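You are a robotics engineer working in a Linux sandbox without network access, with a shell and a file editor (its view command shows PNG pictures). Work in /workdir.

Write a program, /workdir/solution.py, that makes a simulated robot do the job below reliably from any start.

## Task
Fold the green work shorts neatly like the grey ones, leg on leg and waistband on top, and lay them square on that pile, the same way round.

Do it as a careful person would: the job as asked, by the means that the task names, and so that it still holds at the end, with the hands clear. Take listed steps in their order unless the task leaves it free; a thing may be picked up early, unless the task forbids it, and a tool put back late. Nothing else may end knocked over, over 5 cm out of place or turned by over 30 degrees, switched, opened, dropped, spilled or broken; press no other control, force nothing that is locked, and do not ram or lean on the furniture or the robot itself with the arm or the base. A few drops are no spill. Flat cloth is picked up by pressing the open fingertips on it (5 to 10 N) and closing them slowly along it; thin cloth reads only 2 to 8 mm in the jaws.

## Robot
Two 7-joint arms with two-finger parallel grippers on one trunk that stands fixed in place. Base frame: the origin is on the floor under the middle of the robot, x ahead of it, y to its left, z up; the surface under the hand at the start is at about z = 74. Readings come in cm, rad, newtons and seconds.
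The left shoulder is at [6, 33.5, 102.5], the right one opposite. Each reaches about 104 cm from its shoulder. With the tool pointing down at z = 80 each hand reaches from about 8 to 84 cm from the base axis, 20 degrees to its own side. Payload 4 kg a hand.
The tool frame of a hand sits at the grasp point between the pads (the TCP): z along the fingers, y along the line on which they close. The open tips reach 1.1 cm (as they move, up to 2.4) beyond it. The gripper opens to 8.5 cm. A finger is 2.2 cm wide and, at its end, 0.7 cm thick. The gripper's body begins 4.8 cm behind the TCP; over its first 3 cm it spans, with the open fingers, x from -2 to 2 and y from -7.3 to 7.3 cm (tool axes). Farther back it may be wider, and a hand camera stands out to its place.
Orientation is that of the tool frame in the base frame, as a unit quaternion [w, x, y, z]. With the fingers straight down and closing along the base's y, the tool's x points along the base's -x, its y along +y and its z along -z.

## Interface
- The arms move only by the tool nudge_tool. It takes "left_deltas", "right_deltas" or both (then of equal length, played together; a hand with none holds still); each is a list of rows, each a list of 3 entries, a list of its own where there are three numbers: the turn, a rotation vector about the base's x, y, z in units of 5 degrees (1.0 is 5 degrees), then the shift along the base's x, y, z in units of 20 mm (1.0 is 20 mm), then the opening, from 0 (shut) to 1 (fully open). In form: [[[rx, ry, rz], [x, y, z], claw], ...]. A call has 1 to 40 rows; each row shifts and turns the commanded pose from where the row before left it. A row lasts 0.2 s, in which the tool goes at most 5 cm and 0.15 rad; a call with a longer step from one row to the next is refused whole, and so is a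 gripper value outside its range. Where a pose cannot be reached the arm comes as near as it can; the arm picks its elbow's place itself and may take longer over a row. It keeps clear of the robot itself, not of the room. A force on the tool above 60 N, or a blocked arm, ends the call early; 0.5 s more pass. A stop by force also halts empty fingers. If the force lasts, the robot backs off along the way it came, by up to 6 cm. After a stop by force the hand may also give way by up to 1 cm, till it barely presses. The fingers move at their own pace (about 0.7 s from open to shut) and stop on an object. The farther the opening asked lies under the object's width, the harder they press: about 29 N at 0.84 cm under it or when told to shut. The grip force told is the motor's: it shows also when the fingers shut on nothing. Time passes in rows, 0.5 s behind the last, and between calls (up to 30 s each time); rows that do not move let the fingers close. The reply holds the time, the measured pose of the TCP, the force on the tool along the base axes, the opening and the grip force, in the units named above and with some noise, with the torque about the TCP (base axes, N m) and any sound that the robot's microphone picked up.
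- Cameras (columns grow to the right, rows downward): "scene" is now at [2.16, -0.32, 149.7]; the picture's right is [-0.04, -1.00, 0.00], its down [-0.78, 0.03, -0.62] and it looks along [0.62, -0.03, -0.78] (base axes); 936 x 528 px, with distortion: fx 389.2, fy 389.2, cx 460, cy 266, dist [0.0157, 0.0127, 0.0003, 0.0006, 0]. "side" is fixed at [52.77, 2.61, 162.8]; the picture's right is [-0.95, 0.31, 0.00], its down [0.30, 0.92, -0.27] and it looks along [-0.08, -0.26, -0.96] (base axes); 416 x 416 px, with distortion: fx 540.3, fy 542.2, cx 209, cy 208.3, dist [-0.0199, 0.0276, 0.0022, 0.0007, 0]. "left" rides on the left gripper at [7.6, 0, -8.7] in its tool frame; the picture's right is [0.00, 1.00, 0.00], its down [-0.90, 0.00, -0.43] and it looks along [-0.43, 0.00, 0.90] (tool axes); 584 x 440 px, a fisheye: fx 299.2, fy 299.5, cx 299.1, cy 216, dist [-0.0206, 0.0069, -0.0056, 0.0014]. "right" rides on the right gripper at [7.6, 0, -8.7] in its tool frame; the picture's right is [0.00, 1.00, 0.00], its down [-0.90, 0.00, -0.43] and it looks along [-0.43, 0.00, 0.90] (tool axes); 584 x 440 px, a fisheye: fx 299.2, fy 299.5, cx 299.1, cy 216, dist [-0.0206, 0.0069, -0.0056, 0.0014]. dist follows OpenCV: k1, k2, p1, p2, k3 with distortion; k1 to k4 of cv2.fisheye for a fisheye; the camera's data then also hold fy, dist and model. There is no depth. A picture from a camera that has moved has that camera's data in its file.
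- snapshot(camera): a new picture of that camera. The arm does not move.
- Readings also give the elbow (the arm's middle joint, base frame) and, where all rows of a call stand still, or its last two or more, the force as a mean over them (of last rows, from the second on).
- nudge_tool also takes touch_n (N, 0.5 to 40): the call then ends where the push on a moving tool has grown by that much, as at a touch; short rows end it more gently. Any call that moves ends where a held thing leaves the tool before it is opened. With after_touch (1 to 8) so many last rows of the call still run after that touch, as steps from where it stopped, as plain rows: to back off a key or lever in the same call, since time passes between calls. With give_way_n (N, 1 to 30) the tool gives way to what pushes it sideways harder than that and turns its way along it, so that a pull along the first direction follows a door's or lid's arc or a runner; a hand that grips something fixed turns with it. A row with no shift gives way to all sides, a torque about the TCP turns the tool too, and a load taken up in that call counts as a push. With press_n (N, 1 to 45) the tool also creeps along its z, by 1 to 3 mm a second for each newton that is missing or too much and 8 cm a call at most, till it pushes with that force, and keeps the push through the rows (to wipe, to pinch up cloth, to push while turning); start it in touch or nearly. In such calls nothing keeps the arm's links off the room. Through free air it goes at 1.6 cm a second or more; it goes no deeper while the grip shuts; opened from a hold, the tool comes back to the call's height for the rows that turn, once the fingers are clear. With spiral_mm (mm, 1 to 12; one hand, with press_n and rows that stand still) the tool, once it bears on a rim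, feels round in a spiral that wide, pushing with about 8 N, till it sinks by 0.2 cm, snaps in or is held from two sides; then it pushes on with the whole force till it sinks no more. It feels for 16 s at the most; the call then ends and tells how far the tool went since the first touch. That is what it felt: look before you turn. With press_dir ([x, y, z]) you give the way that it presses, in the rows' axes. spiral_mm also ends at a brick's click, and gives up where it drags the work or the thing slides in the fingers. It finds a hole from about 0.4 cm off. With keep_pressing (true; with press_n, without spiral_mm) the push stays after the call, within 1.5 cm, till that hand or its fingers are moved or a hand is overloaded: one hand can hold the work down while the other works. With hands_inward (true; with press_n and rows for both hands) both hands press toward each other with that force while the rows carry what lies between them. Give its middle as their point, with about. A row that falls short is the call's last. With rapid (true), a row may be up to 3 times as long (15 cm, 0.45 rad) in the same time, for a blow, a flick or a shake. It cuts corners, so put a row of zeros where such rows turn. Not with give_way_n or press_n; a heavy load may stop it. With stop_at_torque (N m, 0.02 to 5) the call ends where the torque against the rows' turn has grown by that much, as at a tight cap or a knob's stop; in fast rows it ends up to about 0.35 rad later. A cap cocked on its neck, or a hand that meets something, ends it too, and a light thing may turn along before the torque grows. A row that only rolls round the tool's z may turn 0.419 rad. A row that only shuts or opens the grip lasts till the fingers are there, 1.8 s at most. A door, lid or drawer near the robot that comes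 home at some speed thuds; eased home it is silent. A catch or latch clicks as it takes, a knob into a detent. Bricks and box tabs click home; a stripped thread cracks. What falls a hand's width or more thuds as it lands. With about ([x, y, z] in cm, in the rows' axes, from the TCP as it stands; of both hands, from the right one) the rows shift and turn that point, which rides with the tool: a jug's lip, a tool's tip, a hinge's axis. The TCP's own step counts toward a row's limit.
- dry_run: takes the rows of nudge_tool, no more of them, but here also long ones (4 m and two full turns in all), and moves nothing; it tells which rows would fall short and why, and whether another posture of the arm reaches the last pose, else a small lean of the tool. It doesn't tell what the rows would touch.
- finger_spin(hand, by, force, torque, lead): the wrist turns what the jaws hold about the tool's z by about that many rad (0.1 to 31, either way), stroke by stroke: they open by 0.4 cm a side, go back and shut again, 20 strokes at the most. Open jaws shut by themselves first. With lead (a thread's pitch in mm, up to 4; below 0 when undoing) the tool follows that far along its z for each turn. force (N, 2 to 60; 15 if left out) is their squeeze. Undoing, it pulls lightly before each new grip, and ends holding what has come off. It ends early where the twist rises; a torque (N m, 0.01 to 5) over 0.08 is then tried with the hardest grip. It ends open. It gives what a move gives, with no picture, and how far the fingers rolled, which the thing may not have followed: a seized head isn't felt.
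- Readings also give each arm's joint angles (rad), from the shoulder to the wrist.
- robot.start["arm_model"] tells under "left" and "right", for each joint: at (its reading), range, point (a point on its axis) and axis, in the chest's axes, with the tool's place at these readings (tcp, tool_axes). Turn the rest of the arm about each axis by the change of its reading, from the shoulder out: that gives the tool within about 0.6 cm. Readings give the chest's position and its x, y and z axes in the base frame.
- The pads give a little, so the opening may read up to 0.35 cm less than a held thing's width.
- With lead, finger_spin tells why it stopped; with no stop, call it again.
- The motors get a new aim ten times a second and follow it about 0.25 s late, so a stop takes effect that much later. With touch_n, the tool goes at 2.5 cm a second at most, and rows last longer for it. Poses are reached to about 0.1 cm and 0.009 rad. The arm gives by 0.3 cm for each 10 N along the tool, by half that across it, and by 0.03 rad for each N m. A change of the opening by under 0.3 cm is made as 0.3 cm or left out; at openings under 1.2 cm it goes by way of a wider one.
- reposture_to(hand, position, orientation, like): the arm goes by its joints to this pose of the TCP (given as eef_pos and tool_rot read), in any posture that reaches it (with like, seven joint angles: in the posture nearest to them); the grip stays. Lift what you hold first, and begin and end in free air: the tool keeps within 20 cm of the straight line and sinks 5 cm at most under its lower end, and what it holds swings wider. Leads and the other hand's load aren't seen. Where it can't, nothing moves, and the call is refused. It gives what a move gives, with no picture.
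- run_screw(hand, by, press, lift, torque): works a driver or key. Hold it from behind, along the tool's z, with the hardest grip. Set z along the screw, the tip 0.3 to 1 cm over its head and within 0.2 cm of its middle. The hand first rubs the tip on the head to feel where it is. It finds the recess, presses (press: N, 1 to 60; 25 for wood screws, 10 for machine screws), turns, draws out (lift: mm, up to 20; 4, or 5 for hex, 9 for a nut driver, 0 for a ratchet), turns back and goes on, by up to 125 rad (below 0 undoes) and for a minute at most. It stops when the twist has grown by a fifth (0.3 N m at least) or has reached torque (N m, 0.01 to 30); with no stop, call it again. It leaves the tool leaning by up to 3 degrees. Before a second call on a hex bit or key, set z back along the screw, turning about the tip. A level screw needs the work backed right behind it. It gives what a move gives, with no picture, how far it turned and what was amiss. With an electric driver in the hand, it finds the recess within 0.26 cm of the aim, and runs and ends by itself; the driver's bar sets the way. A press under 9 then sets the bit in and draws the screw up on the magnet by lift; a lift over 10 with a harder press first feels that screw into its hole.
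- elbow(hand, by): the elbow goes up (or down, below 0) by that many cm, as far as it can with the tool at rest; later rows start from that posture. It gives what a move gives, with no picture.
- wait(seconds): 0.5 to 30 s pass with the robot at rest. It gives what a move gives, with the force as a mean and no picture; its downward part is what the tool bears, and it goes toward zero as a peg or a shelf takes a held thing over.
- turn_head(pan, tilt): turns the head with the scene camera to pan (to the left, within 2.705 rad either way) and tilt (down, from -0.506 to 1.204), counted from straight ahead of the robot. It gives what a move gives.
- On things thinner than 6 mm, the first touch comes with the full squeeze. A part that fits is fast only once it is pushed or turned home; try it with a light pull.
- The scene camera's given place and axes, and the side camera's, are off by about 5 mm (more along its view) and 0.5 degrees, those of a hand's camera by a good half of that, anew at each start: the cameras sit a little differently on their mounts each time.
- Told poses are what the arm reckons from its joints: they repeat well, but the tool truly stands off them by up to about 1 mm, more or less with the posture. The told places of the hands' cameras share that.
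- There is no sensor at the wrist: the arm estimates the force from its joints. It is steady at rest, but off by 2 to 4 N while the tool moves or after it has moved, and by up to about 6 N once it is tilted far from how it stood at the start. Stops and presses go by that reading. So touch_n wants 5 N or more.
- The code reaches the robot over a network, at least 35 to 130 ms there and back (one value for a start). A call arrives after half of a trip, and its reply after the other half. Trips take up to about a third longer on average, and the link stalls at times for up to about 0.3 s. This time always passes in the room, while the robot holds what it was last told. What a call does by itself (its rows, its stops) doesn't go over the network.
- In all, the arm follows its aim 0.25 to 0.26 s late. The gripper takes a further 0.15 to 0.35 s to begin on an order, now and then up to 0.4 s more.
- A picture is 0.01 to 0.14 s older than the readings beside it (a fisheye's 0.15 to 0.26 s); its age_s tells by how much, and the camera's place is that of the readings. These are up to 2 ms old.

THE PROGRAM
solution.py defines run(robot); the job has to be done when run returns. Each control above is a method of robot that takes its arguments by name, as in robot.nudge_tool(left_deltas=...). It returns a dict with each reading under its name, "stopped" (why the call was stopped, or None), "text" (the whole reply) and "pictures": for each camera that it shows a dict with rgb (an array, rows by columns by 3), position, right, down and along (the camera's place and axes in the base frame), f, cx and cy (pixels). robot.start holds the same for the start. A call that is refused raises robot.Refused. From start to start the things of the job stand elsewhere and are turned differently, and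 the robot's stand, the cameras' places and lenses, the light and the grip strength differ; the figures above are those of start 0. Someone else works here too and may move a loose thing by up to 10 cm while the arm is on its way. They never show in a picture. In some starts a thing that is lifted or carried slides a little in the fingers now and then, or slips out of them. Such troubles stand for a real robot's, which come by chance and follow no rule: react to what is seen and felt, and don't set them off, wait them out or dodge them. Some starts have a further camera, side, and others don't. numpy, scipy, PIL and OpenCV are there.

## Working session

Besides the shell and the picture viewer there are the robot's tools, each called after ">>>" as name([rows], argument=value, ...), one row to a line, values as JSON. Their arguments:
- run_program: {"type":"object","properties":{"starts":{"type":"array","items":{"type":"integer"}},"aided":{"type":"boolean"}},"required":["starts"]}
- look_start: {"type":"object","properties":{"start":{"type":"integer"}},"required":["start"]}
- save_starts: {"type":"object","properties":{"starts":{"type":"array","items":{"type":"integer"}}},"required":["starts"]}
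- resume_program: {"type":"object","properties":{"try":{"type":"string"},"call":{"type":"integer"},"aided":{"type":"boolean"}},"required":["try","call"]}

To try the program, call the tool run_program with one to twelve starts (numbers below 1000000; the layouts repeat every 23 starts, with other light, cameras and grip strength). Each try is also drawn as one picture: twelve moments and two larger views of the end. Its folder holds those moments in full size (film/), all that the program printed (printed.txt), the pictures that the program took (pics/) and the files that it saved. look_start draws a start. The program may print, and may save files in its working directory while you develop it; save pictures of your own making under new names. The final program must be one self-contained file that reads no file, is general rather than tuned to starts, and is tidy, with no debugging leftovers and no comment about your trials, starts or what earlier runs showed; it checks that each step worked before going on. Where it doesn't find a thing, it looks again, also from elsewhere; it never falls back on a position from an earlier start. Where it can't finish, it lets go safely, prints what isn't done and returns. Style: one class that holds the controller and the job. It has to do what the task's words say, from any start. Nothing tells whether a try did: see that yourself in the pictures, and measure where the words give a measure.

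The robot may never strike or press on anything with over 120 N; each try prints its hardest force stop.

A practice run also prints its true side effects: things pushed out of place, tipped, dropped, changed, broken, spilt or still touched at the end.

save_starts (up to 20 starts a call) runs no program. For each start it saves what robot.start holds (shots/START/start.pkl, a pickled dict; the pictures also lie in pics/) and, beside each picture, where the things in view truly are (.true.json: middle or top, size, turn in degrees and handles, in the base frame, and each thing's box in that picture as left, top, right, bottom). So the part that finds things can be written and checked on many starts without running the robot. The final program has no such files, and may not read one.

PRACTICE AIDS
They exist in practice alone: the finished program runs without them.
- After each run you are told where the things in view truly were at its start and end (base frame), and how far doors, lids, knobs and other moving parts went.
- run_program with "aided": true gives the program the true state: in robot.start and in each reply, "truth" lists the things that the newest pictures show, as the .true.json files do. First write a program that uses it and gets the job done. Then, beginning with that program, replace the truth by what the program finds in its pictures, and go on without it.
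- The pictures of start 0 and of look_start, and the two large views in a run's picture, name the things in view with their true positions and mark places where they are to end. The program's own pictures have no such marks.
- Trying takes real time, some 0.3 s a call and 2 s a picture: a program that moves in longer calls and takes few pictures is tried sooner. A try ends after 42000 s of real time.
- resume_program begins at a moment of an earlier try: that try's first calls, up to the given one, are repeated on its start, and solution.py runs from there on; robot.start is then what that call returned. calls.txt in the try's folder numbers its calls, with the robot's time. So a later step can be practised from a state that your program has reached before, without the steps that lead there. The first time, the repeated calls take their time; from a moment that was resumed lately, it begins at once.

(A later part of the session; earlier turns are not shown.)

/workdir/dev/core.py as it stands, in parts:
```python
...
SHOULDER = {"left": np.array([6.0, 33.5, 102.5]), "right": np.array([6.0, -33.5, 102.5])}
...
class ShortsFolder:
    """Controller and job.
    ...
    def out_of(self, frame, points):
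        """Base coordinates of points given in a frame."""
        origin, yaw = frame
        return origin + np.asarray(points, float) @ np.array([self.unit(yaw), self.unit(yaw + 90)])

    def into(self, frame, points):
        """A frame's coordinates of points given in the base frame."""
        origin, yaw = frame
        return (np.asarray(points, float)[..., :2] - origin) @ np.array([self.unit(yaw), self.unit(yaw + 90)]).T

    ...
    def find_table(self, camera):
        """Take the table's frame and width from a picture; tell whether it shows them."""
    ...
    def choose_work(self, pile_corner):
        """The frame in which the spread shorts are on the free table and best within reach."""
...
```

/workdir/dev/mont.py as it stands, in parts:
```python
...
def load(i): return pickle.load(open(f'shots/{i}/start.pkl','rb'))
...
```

View /workdir/out/a.png

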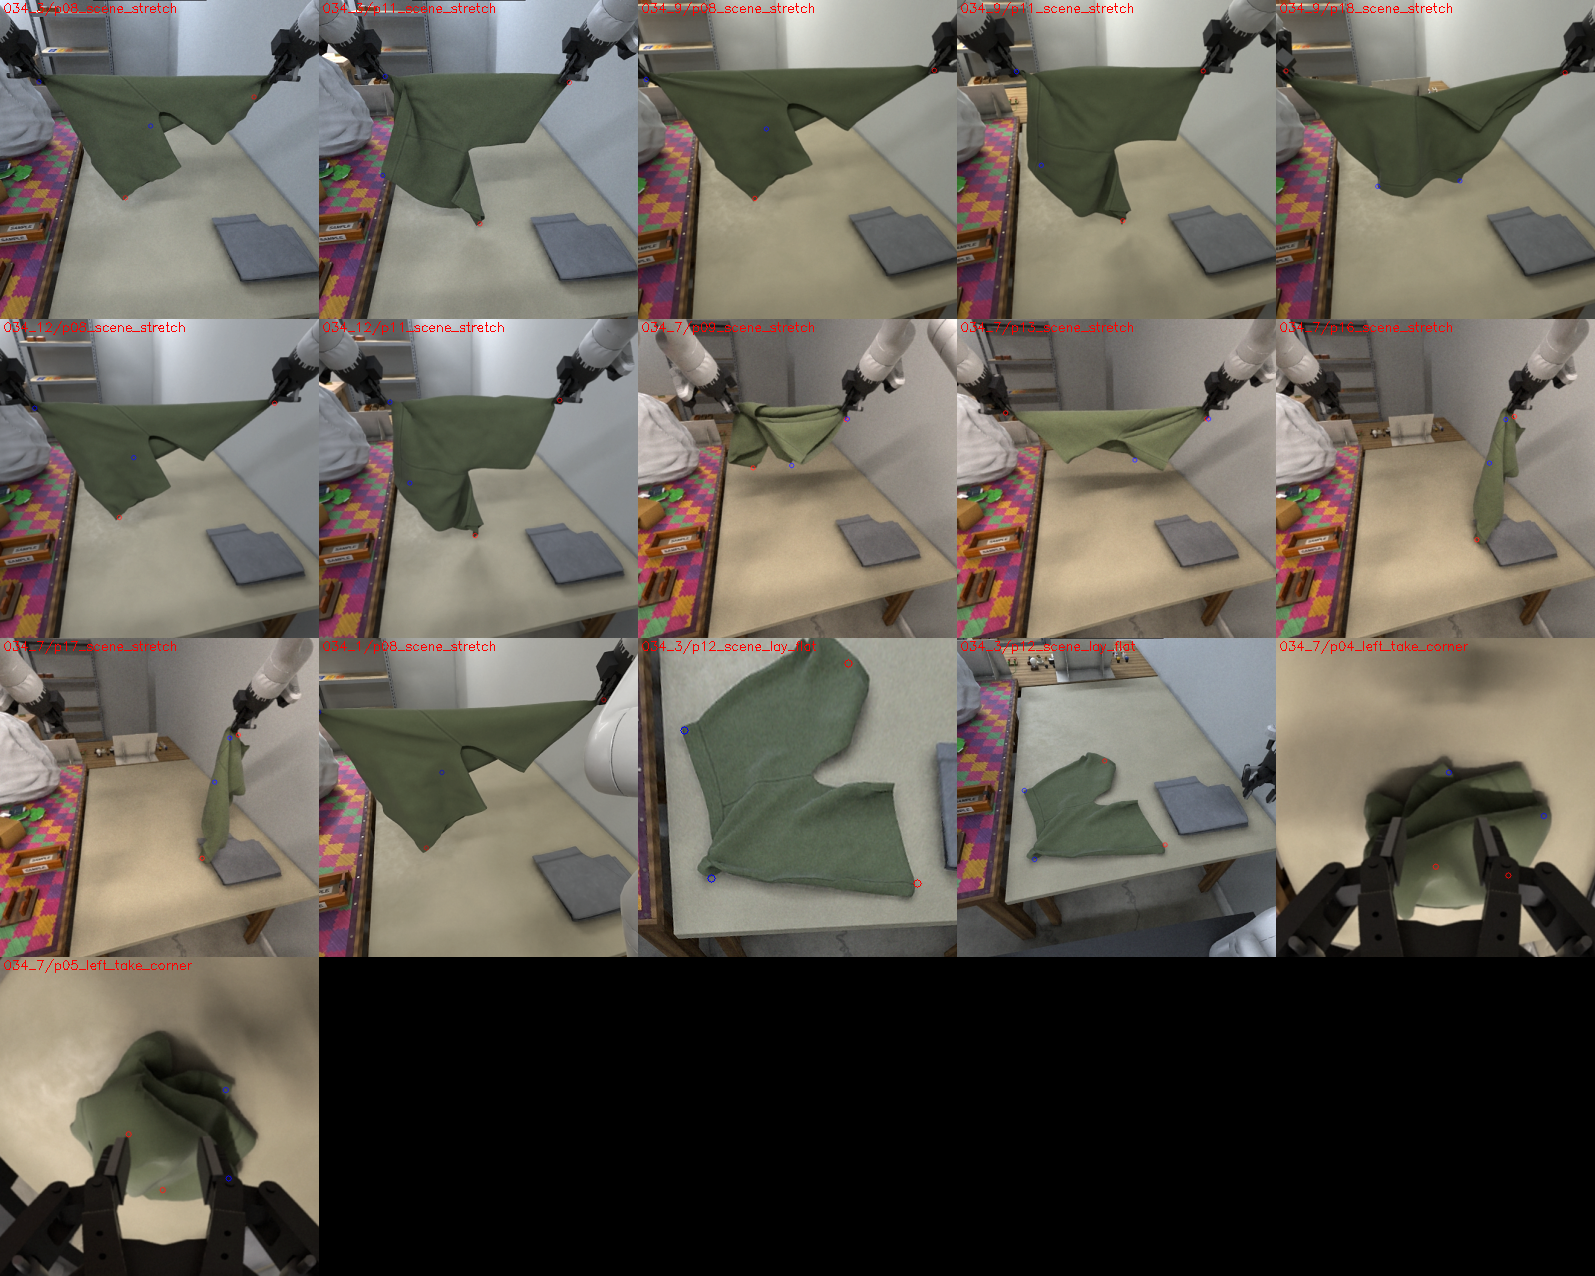

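```bash
cd /workdir; sed -n '120,140p' dev/lib.py; for f in e15 e16 e19 e22; do echo "#### $f"; cat dev/$f.py; done; python - <<'E'
import pickle,numpy as np
s=pickle.load(open('shots/1/start.pkl','rb'))
m=s['arm_model']['right']
print({k:v for k,v in m.items() if k!='joints'} if isinstance(m,dict) else m)
for j in m['joints']: print(j)
E
python dev/top.py 1 0.08 33 100 -35 30 runs/034_start3/p*lay_flat*
```

```text
    """hand=(tip xy, inward bisector deg, heading)"""
    g={h:pose([*(np.array(t)[:2]+inside*U(b)),74.25+ext(8.5)],hd) for h,(t,b,hd) in k.items()}
    c.go('pre',claw={h:1 for h in g},step=[4.5,4],**{h:[v+[0,0,9,0,0,0],v] for h,v in g.items()})
    for h in g: c.snap(h,'open')
    c.nudge('press',press_n=press,**{h+'_deltas':[[[0,0,0],[0,0,0],1]]*3 for h in g})
    c.grip('shut',press_n=press,**{h:0 for h in g})
    for h in g: c.snap(h,'held')
#### e15
def run(robot):
    c=C(robot)
    A=np.array([64.5,23.8])+1.8*np.array([-.37,-.93]); B=np.array([87.2,-10.])+1.5*np.array([-1,0.]); a=np.array([29.7,13.4])+1.8*np.array([.86,-.51]); b=np.array([33.35,-31.75])+1.5*np.array([.85,.52])
    t=np.hypot(*auto('right',[*B,77],0)[4:])
    c.pinch(op=.5,left=(A,-70,0),right=(B,azim('right',B),t))
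    B1=A+45*(B-A)/np.linalg.norm(B-A); m=(a+A)/2
    d=U(-70); B0=m+d*44.5+U(20)*28  # where the far hem corner belongs
    def arc(p,q,f,r): return [*((p+q)/2+(p-q)/2*np.cos(f)),77.6+r*np.sin(f)]
    L=[(arc(A,a,f,13),arc(B0,b,f,19)) for f in np.radians([25,55,90,125,155,170,180])]
    L=[(l,r) for l,r in L]; P(np.round(L,1), [np.linalg.norm(np.subtract(*w)) for w in L])
    both(c,'fold',L,(-70,45),step=3.5)
    c.grip('open',left=.5,right=.5)
    c.go('up',**{h:c.shift(h,[0,0,12]) for h in SH})
    c.snap('left','folded'); c.snap('right','folded')
    c.go('away',**{h:PARK[h] for h in SH}); c.head([45,0,74]); c.snap('scene','folded')
#### e16
def run(robot):
    c=C(robot)
    z=75.9+ext(8.5)
    c.go('down',claw={'left':1,'right':1},left=[pose([42,3,90],5),pose([42,3,z],5)],right=[pose([43,-22,90],5),pose([43,-22,z],5)],step=[4.5,3])
    c.snap('left','s0')
    c.go('sweep',left=pose([33,2,z],5),right=pose([34,-22.5,z],5),step=2); c.snap('left','s1')
    c.go('sweep',left=[pose([26,1,z],5),pose([26,1,z+10],5)],right=[pose([28,-23,z],5),auto('right',[30,-23,z+10],5)],step=[2,4])
    c.go('away',**{h:PARK[h] for h in SH}); c.head([45,0,74]); c.snap('scene','swept')
#### e19
def run(robot):
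    c=C(robot); h='left'; d=U(-74.5); p0=np.array([37.5,12.3])-4*d
    c.go('back',left=pose([*p0,83],15.5,9,-74.5),step=3)
    R=23
    L=[pose([*(p0+d*R*(1-np.cos(f))),79+15*np.sin(f)],15.5,t,-74.5) for f,t in zip(np.radians([40,65,90,115,140,160]),[5,0,0,-5,-10,-15])]
    L=[auto(h,v[:3],15.5) if np.linalg.norm(v[:2]-SH[h][:2])>62 else v for v in L]
    c.go('fold',left=L,step=3.5); c.snap('scene','mid'); c.snap('side','mid')
    c.go('fold',left=auto(h,[*(p0+d*2*R),79],15.5),step=3); c.snap('side','down')
    c.grip('open',left=.6); c.go('up',left=c.shift(h,[0,0,10])); c.snap(h,'up')
    c.go('away',left=PARK[h]); c.head([48,-15,74]); c.snap('scene','pack')
#### e22
def run(robot):
    c=C(robot)
    a=np.array([53.,-5.]); b=np.array([26.,-12.3])
    c.go('look',left=pose([*(a+[2,3]),92],-120),right=pose([*(b+[0,0]),92],-30),claw={'left':1,'right':1})
    pl=c.snap('left','look'); pr=c.snap('right','look')
    a,_=tip(pl,a,U(60),z=75); b,_=tip(pr,b,U(150),z=75); P('ab',a,b)
    straddle(c,left=(a,-120,-120),right=(b,-30,-30))
    A,B=c.pos('left'),c.pos('right'); M=(A+B)[:2]/2; w=np.linalg.norm((A-B)[:2])/2; a0=ang(A-B)
    def bar(m,z,a): return ([*(np.array(m)[:2]+w*U(a)),z],[*(np.array(m)[:2]-w*U(a)),z])
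    def run_(tag,L,**k):
        c.go(tag,left=[auto('left',bar(*q)[0],-120+q[2]-a0) for q in L],right=[auto('right',bar(*q)[1],-30+q[2]-a0) for q in L],**k)
    run_('lift',[(M,83,a0),(M+6*U(-75),97,a0),(M+14*U(-75),108,a0)],step=3.5); c.snap('scene','lift')
    run_('turn',[([48,-28,0],108,a0+27),([55,-36,0],108,a0+54),(PF(14,2,0),108,97)],step=3.5); c.head(PF(10,0,90)); c.snap('scene','hang')
    run_('lay',[(PF(14,2,0),104,97),(PF(5,2,0),95,97),(PF(-4,2,0),87,97),(PF(-11.5,2,0),80.5,97)],step=3); c.snap('scene','down')
    c.grip('open',left=.7,right=.7); c.go('up',**{h:c.shift(h,[0,0,10]) for h in SH})
    c.go('away',left=pose([40,20,108],0))
    final(c)
{'at': [-1.00496, 0.60825, -1.62734, 1.63153, 0.60842, 1.55142, 2.49512], 'range': [[-3.05433, 3.05433], [-2.19911, 2.19911], [-3.05433, 3.05433], [0.03491, 2.53073], [-3.05433, 3.05433], [-2.04204, 2.04204], [-3.05433, 3.05433]], 'point': [[6.0, -33.0, -12.84], [5.55, -33.29, 0.0], [11.45, -43.78, 17.26], [17.59, -53.51, 34.89], [33.91, -40.52, 34.89], [42.35, -34.13, 34.7], [42.37, -34.11, 17.96]], 'axis': [[0.0, 0.0, 1.0], [0.8441, 0.5361, 0.0], [-0.3064, 0.4824, -0.8206], [-0.4869, 0.6613, 0.5706], [-0.7978, -0.6027, 0.0176], [-0.6028, 0.7979, -0.0011], [-0.002, -0.0002, 1.0]], 'slides': [False, False, False, False, False, False, False], 'tcp': [42.4, -34.11, 3.75], 'tool_axes': [[-1.0, -0.0005, -0.002], [-0.0005, 1.0, 0.0002], [0.002, 0.0002, -1.0]]}Traceback (most recent call last):
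  File "<stdin>", line 5, in <module>
KeyError: 'joints'
```

View /workdir/out/a.png

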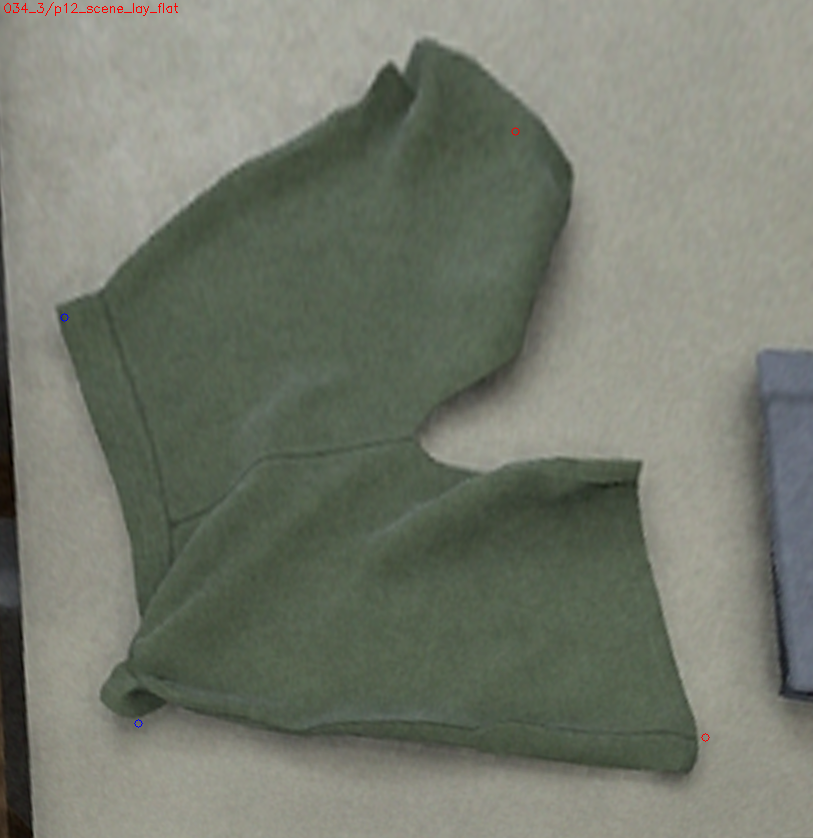

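```bash
cd /workdir; cat dev/t_survey.py | head -30; python - <<'E'
import pickle,glob,sys,numpy as np
sys.path.insert(0,'dev')
import core
class R: start={}
out={}
for d in sorted(glob.glob('runs/03[12]_start*'),key=lambda d:int(d.split('start')[1])):
    n=int(d.split('start')[1]); f=sorted(glob.glob(d+'/p*scene*.pkl'))[0]
    c=core.ShortsFolder(R); c.find_table(pickle.load(open(f,'rb')))
    w=c.choose_work(c.out_of(c.table,[10,38-c.table_width]))
    out[n]=(c.table,c.table_width)
    print(n,'yaw',c.table[1],'robot in table',c.into(c.table,[0,0]).round(),'shL',c.into(c.table,core.SHOULDER['left']).round(),'shR',c.into(c.table,core.SHOULDER['right']).round(),'work',c.into(c.table,w[0]).round(),w[1]-c.table[1],'edge L',c.out_of(c.table,[0,-8]).round(),'edge R',c.out_of(c.table,[0,-54]).round())
pickle.dump(out,open('dev/tables.pkl','wb'))
E
```

```text
import pickle,glob,sys
src=''.join(open(f'/workdir/dev/src/{f}').read() for f in ('00_head.py','20_sight.py')); exec(src)
class R: start={}
for d in sorted(glob.glob('/workdir/runs/03[12]_start*'),key=lambda d:int(d.split('start')[1])):
    s=ShortsFolder(R); p=pickle.load(open(glob.glob(d+'/p01*')[0],'rb')); ok=s.find_table(p)
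    c=s.out_of(s.table,[40,-s.table_width/2])
    g=s.shape_of(p,'green',c,60,TABLE+3); sh=s.shape_of(p,'grey',c,60,PILE); m=s.measure_parcel(sh)
    o=f"{d.split('start')[1]:>2} {ok} yaw {s.table[1]:.0f} w {s.table_width:.1f} heap {s.into(s.table,g['cells'].mean(0)).round(0)} {g['area']:.0f} pile {s.into(s.table,m['frame'][0]).round(1)} {m['frame'][1]-s.table[1]:.1f} L{m['length']:.1f} W{m['width']:.1f} sk{m['skew']:.1f}"
    f=glob.glob(d+'/p03*')
    if f:
        T=max([t for t in pickle.load(open(d+'/truth.pkl','rb')) if 'grey' in t['name']],key=lambda t:t['centre'][2]); F=(np.array(T['centre'][:2]),T['yaw']+90)
        h=s.measure_parcel(s.shape_of(pickle.load(open(f[0],'rb')),'grey',F[0],22,PILE),m['frame'][1])
        o+=f" | scene {s.into(F,m['frame'][0]).round(1)} hand {s.into(F,h['frame'][0]).round(1)} {h['frame'][1]-F[1]:.1f} L{h['length']:.1f} W{h['width']:.1f} sk{h['skew']:.1f}"
    h=s.shape_of(pickle.load(open(glob.glob(d+'/p02*')[0],'rb')),'green',g['cells'].mean(0),22,TABLE+.7)
    W=np.array(p['truth']['own_corners'][3][:2]); o+=f" tips {[round(float(np.linalg.norm(t-W))) for t,_ in s.sharp_tips(h)[:3]]}"
    print(o)
0 yaw 6.0 robot in table [-34. -20.] shL [-24.  13.] shR [-31. -54.] work [ 10. -32.] -6.0 edge L [32. 15.] edge R [ 37. -30.]
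1 yaw 0.0 robot in table [-26. -17.] shL [-20.  17.] shR [-20. -50.] work [ 13. -31.] -8.0 edge L [26.  9.] edge R [ 26. -38.]
2 yaw -3.0 robot in table [-21.  -9.] shL [-16.  25.] shR [-13. -42.] work [ 15. -32.] -6.0 edge L [21. -0.] edge R [ 18. -46.]
3 yaw 3.0 robot in table [-31. -25.] shL [-23.   8.] shR [-27. -59.] work [ 12. -31.] -8.0 edge L [30. 19.] edge R [ 33. -27.]
4 yaw 9.0 robot in table [-25. -32.] shL [-13.   1.] shR [-24. -66.] work [ 15. -30.] -14.0 edge L [21. 27.] edge R [ 28. -18.]
5 yaw 33.0 robot in table [-49. -23.] shL [-25.   1.] shR [-62. -55.] work [  5. -28.] -20.0 edge L [32. 39.] edge R [57.  1.]
6 yaw -12.0 robot in table [-36. -42.] shL [-37.  -8.] shR [-23. -74.] work [  9. -32.] -4.0 edge L [43. 26.] edge R [ 33. -19.]
7 yaw 10.0 robot in table [-32. -19.] shL [-20.  13.] shR [-32. -53.] work [ 11. -31.] -10.0 edge L [30. 16.] edge R [ 38. -29.]
8 yaw -9.0 robot in table [-32.  -2.] shL [-31.  32.] shR [-20. -35.] work [  8. -33.] 0.0 edge L [ 30. -11.] edge R [ 23. -56.]
9 yaw 13.0 robot in table [-29. -17.] shL [-16.  14.] shR [-31. -51.] work [ 12. -30.] -12.0 edge L [27. 16.] edge R [ 37. -29.]
10 yaw 12.0 robot in table [-30.  -5.] shL [-17.  27.] shR [-31. -39.] work [ 11. -31.] -8.0 edge L [30.  3.] edge R [ 39. -42.]
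11 yaw 7.0 robot in table [-20. -19.] shL [-10.  13.] shR [-18. -53.] work [ 17. -30.] -12.0 edge L [18. 14.] edge R [ 24. -32.]
12 yaw 9.0 robot in table [-33. -21.] shL [-22.  11.] shR [-33. -55.] work [ 10. -32.] -8.0 edge L [31. 18.] edge R [ 38. -27.]
13 yaw 5.0 robot in table [-26. -29.] shL [-17.   4.] shR [-23. -62.] work [ 14. -30.] -12.0 edge L [24. 23.] edge R [ 28. -23.]
14 yaw -1.0 robot in table [-20. -16.] shL [-14.  18.] shR [-13. -49.] work [ 17. -31.] -8.0 edge L [20.  8.] edge R [ 19. -38.]
15 yaw -3.0 robot in table [-30. -33.] shL [-26.   0.] shR [-22. -67.] work [ 12. -31.] -8.0 edge L [31. 24.] edge R [ 29. -22.]
16 yaw 0.0 robot in table [-19. -36.] shL [-13.  -3.] shR [-13. -70.] work [ 19. -30.] -12.0 edge L [19. 28.] edge R [ 18. -18.]
17 yaw -9.0 robot in table [-30. -35.] shL [-30.  -1.] shR [-19. -67.] work [ 11. -32.] -6.0 edge L [34. 22.] edge R [ 27. -23.]
18 yaw 35.0 robot in table [-38. -16.] shL [-14.   8.] shR [-53. -47.] work [  8. -27.] -20.0 edge L [27. 28.] edge R [53. -9.]
19 yaw -13.0 robot in table [-30. -13.] shL [-32.  21.] shR [-17. -45.] work [ 10. -33.] -2.0 edge L [30. -2.] edge R [ 20. -46.]
20 yaw -6.0 robot in table [-31. -16.] shL [-29.  18.] shR [-22. -48.] work [ 10. -33.] -2.0 edge L [32.  4.] edge R [ 27. -42.]
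21 yaw -14.0 robot in table [-31. -19.] shL [-33.  14.] shR [-17. -51.] work [ 10. -32.] -2.0 edge L [33.  4.] edge R [ 22. -41.]
22 yaw -3.0 robot in table [-27.  -6.] shL [-23.  28.] shR [-19. -39.] work [ 11. -32.] -4.0 edge L [27. -3.] edge R [ 25. -49.]
28 yaw 32.0 robot in table [-51. -27.] shL [-28.  -2.] shR [-64. -58.] work [  5. -31.] -20.0 edge L [33. 43.] edge R [58.  4.]
```

```bash
cd /workdir; grep -h -B1 "# span" runs/034_start{3,9,12}/log.txt | cut -c1-200; tail -5 runs/034_start1/calls.txt | cut -c1-300; python - <<'E'
import cv2,glob,numpy as np
f=sorted(glob.glob('runs/034_start1/film/*')); print(f)
cv2.imwrite('out/a.png',np.vstack([np.hstack([cv2.resize(cv2.imread(x),(400,250)) for x in f[i:i+3]]) for i in (6,9)]))
E
```

```text
  31 snap p08 scene [[65.0, 4.6, 95.0], [66.0, -33.2, 129.3], [72.9, -4.9, 118.3], [71.0, 25.2, 133.3]] 136.8
   # span 61.3 depth 43.5 lowest 10.5 9.5 area 1437.0 mid [15.1, 2.8]
--
  46 snap p11 scene [[63.7, -30.3, 133.9], [67.0, -8.3, 78.0], [66.4, 23.6, 104.7], [71.2, 17.7, 134.4]] 136.5
   # span 47.5 depth 56.0 lowest -1.7 5.5 area 1680.8 mid [21.0, 6.3]
--
  31 snap p08 scene [[64.3, 9.3, 96.3], [68.0, -39.0, 135.0], [73.8, 5.0, 116.4], [66.9, 32.7, 134.0]] 136.5
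   # span 70.9 depth 41.0 lowest 12.5 10.0 area 1435.2 mid [13.5, 5.1]
--
  46 snap p11 scene [[67.7, -26.0, 134.9], [70.9, -7.4, 77.3], [70.9, 20.0, 104.6], [67.5, 20.4, 135.4]] 136.5
   # span 46.5 depth 53.0 lowest 1.9 19.0 area 1626.8 mid [20.5, 4.3]
--
  79 snap p18 scene [[66.8, 31.8, 135.9], [68.2, -37.3, 134.4], [69.4, -12.8, 98.8], [67.4, 14.4, 99.0]] 137.8
   # span 67.2 depth 40.5 lowest 8.9 25.5 area 1526.5 mid [17.0, 2.3]
--
  31 snap p08 scene [[66.2, 10.0, 94.4], [69.0, -38.0, 134.6], [76.0, 4.0, 114.2], [70.3, 30.9, 133.7]] 136.2
   # span 68.4 depth 43.5 lowest 14.0 10.0 area 1491.8 mid [15.2, 5.8]
--
  46 snap p11 scene [[68.2, -27.5, 135.6], [72.9, -3.9, 76.6], [74.5, 20.7, 104.4], [70.2, 20.6, 135.2]] 136.3
   # span 48.7 depth 54.0 lowest 5.6 19.0 area 1736.2 mid [20.0, 5.3]
29 64.5 s nudge_tool
30 65.8 s turn_head
31 65.9 s snapshot
32 68.0 s nudge_tool
33 68.1 s snapshot
['runs/034_start1/film/00_0s.png', 'runs/034_start1/film/01_6s.png', 'runs/034_start1/film/02_12s.png', 'runs/034_start1/film/03_12s.png', 'runs/034_start1/film/04_26s.png', 'runs/034_start1/film/05_31s.png', 'runs/034_start1/film/06_38s.png', 'runs/034_start1/film/07_38s.png', 'runs/034_start1/film/08_52s.png', 'runs/034_start1/film/09_64s.png', 'runs/034_start1/film/10_68s.png', 'runs/034_start1/film/11_68s.png']
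```

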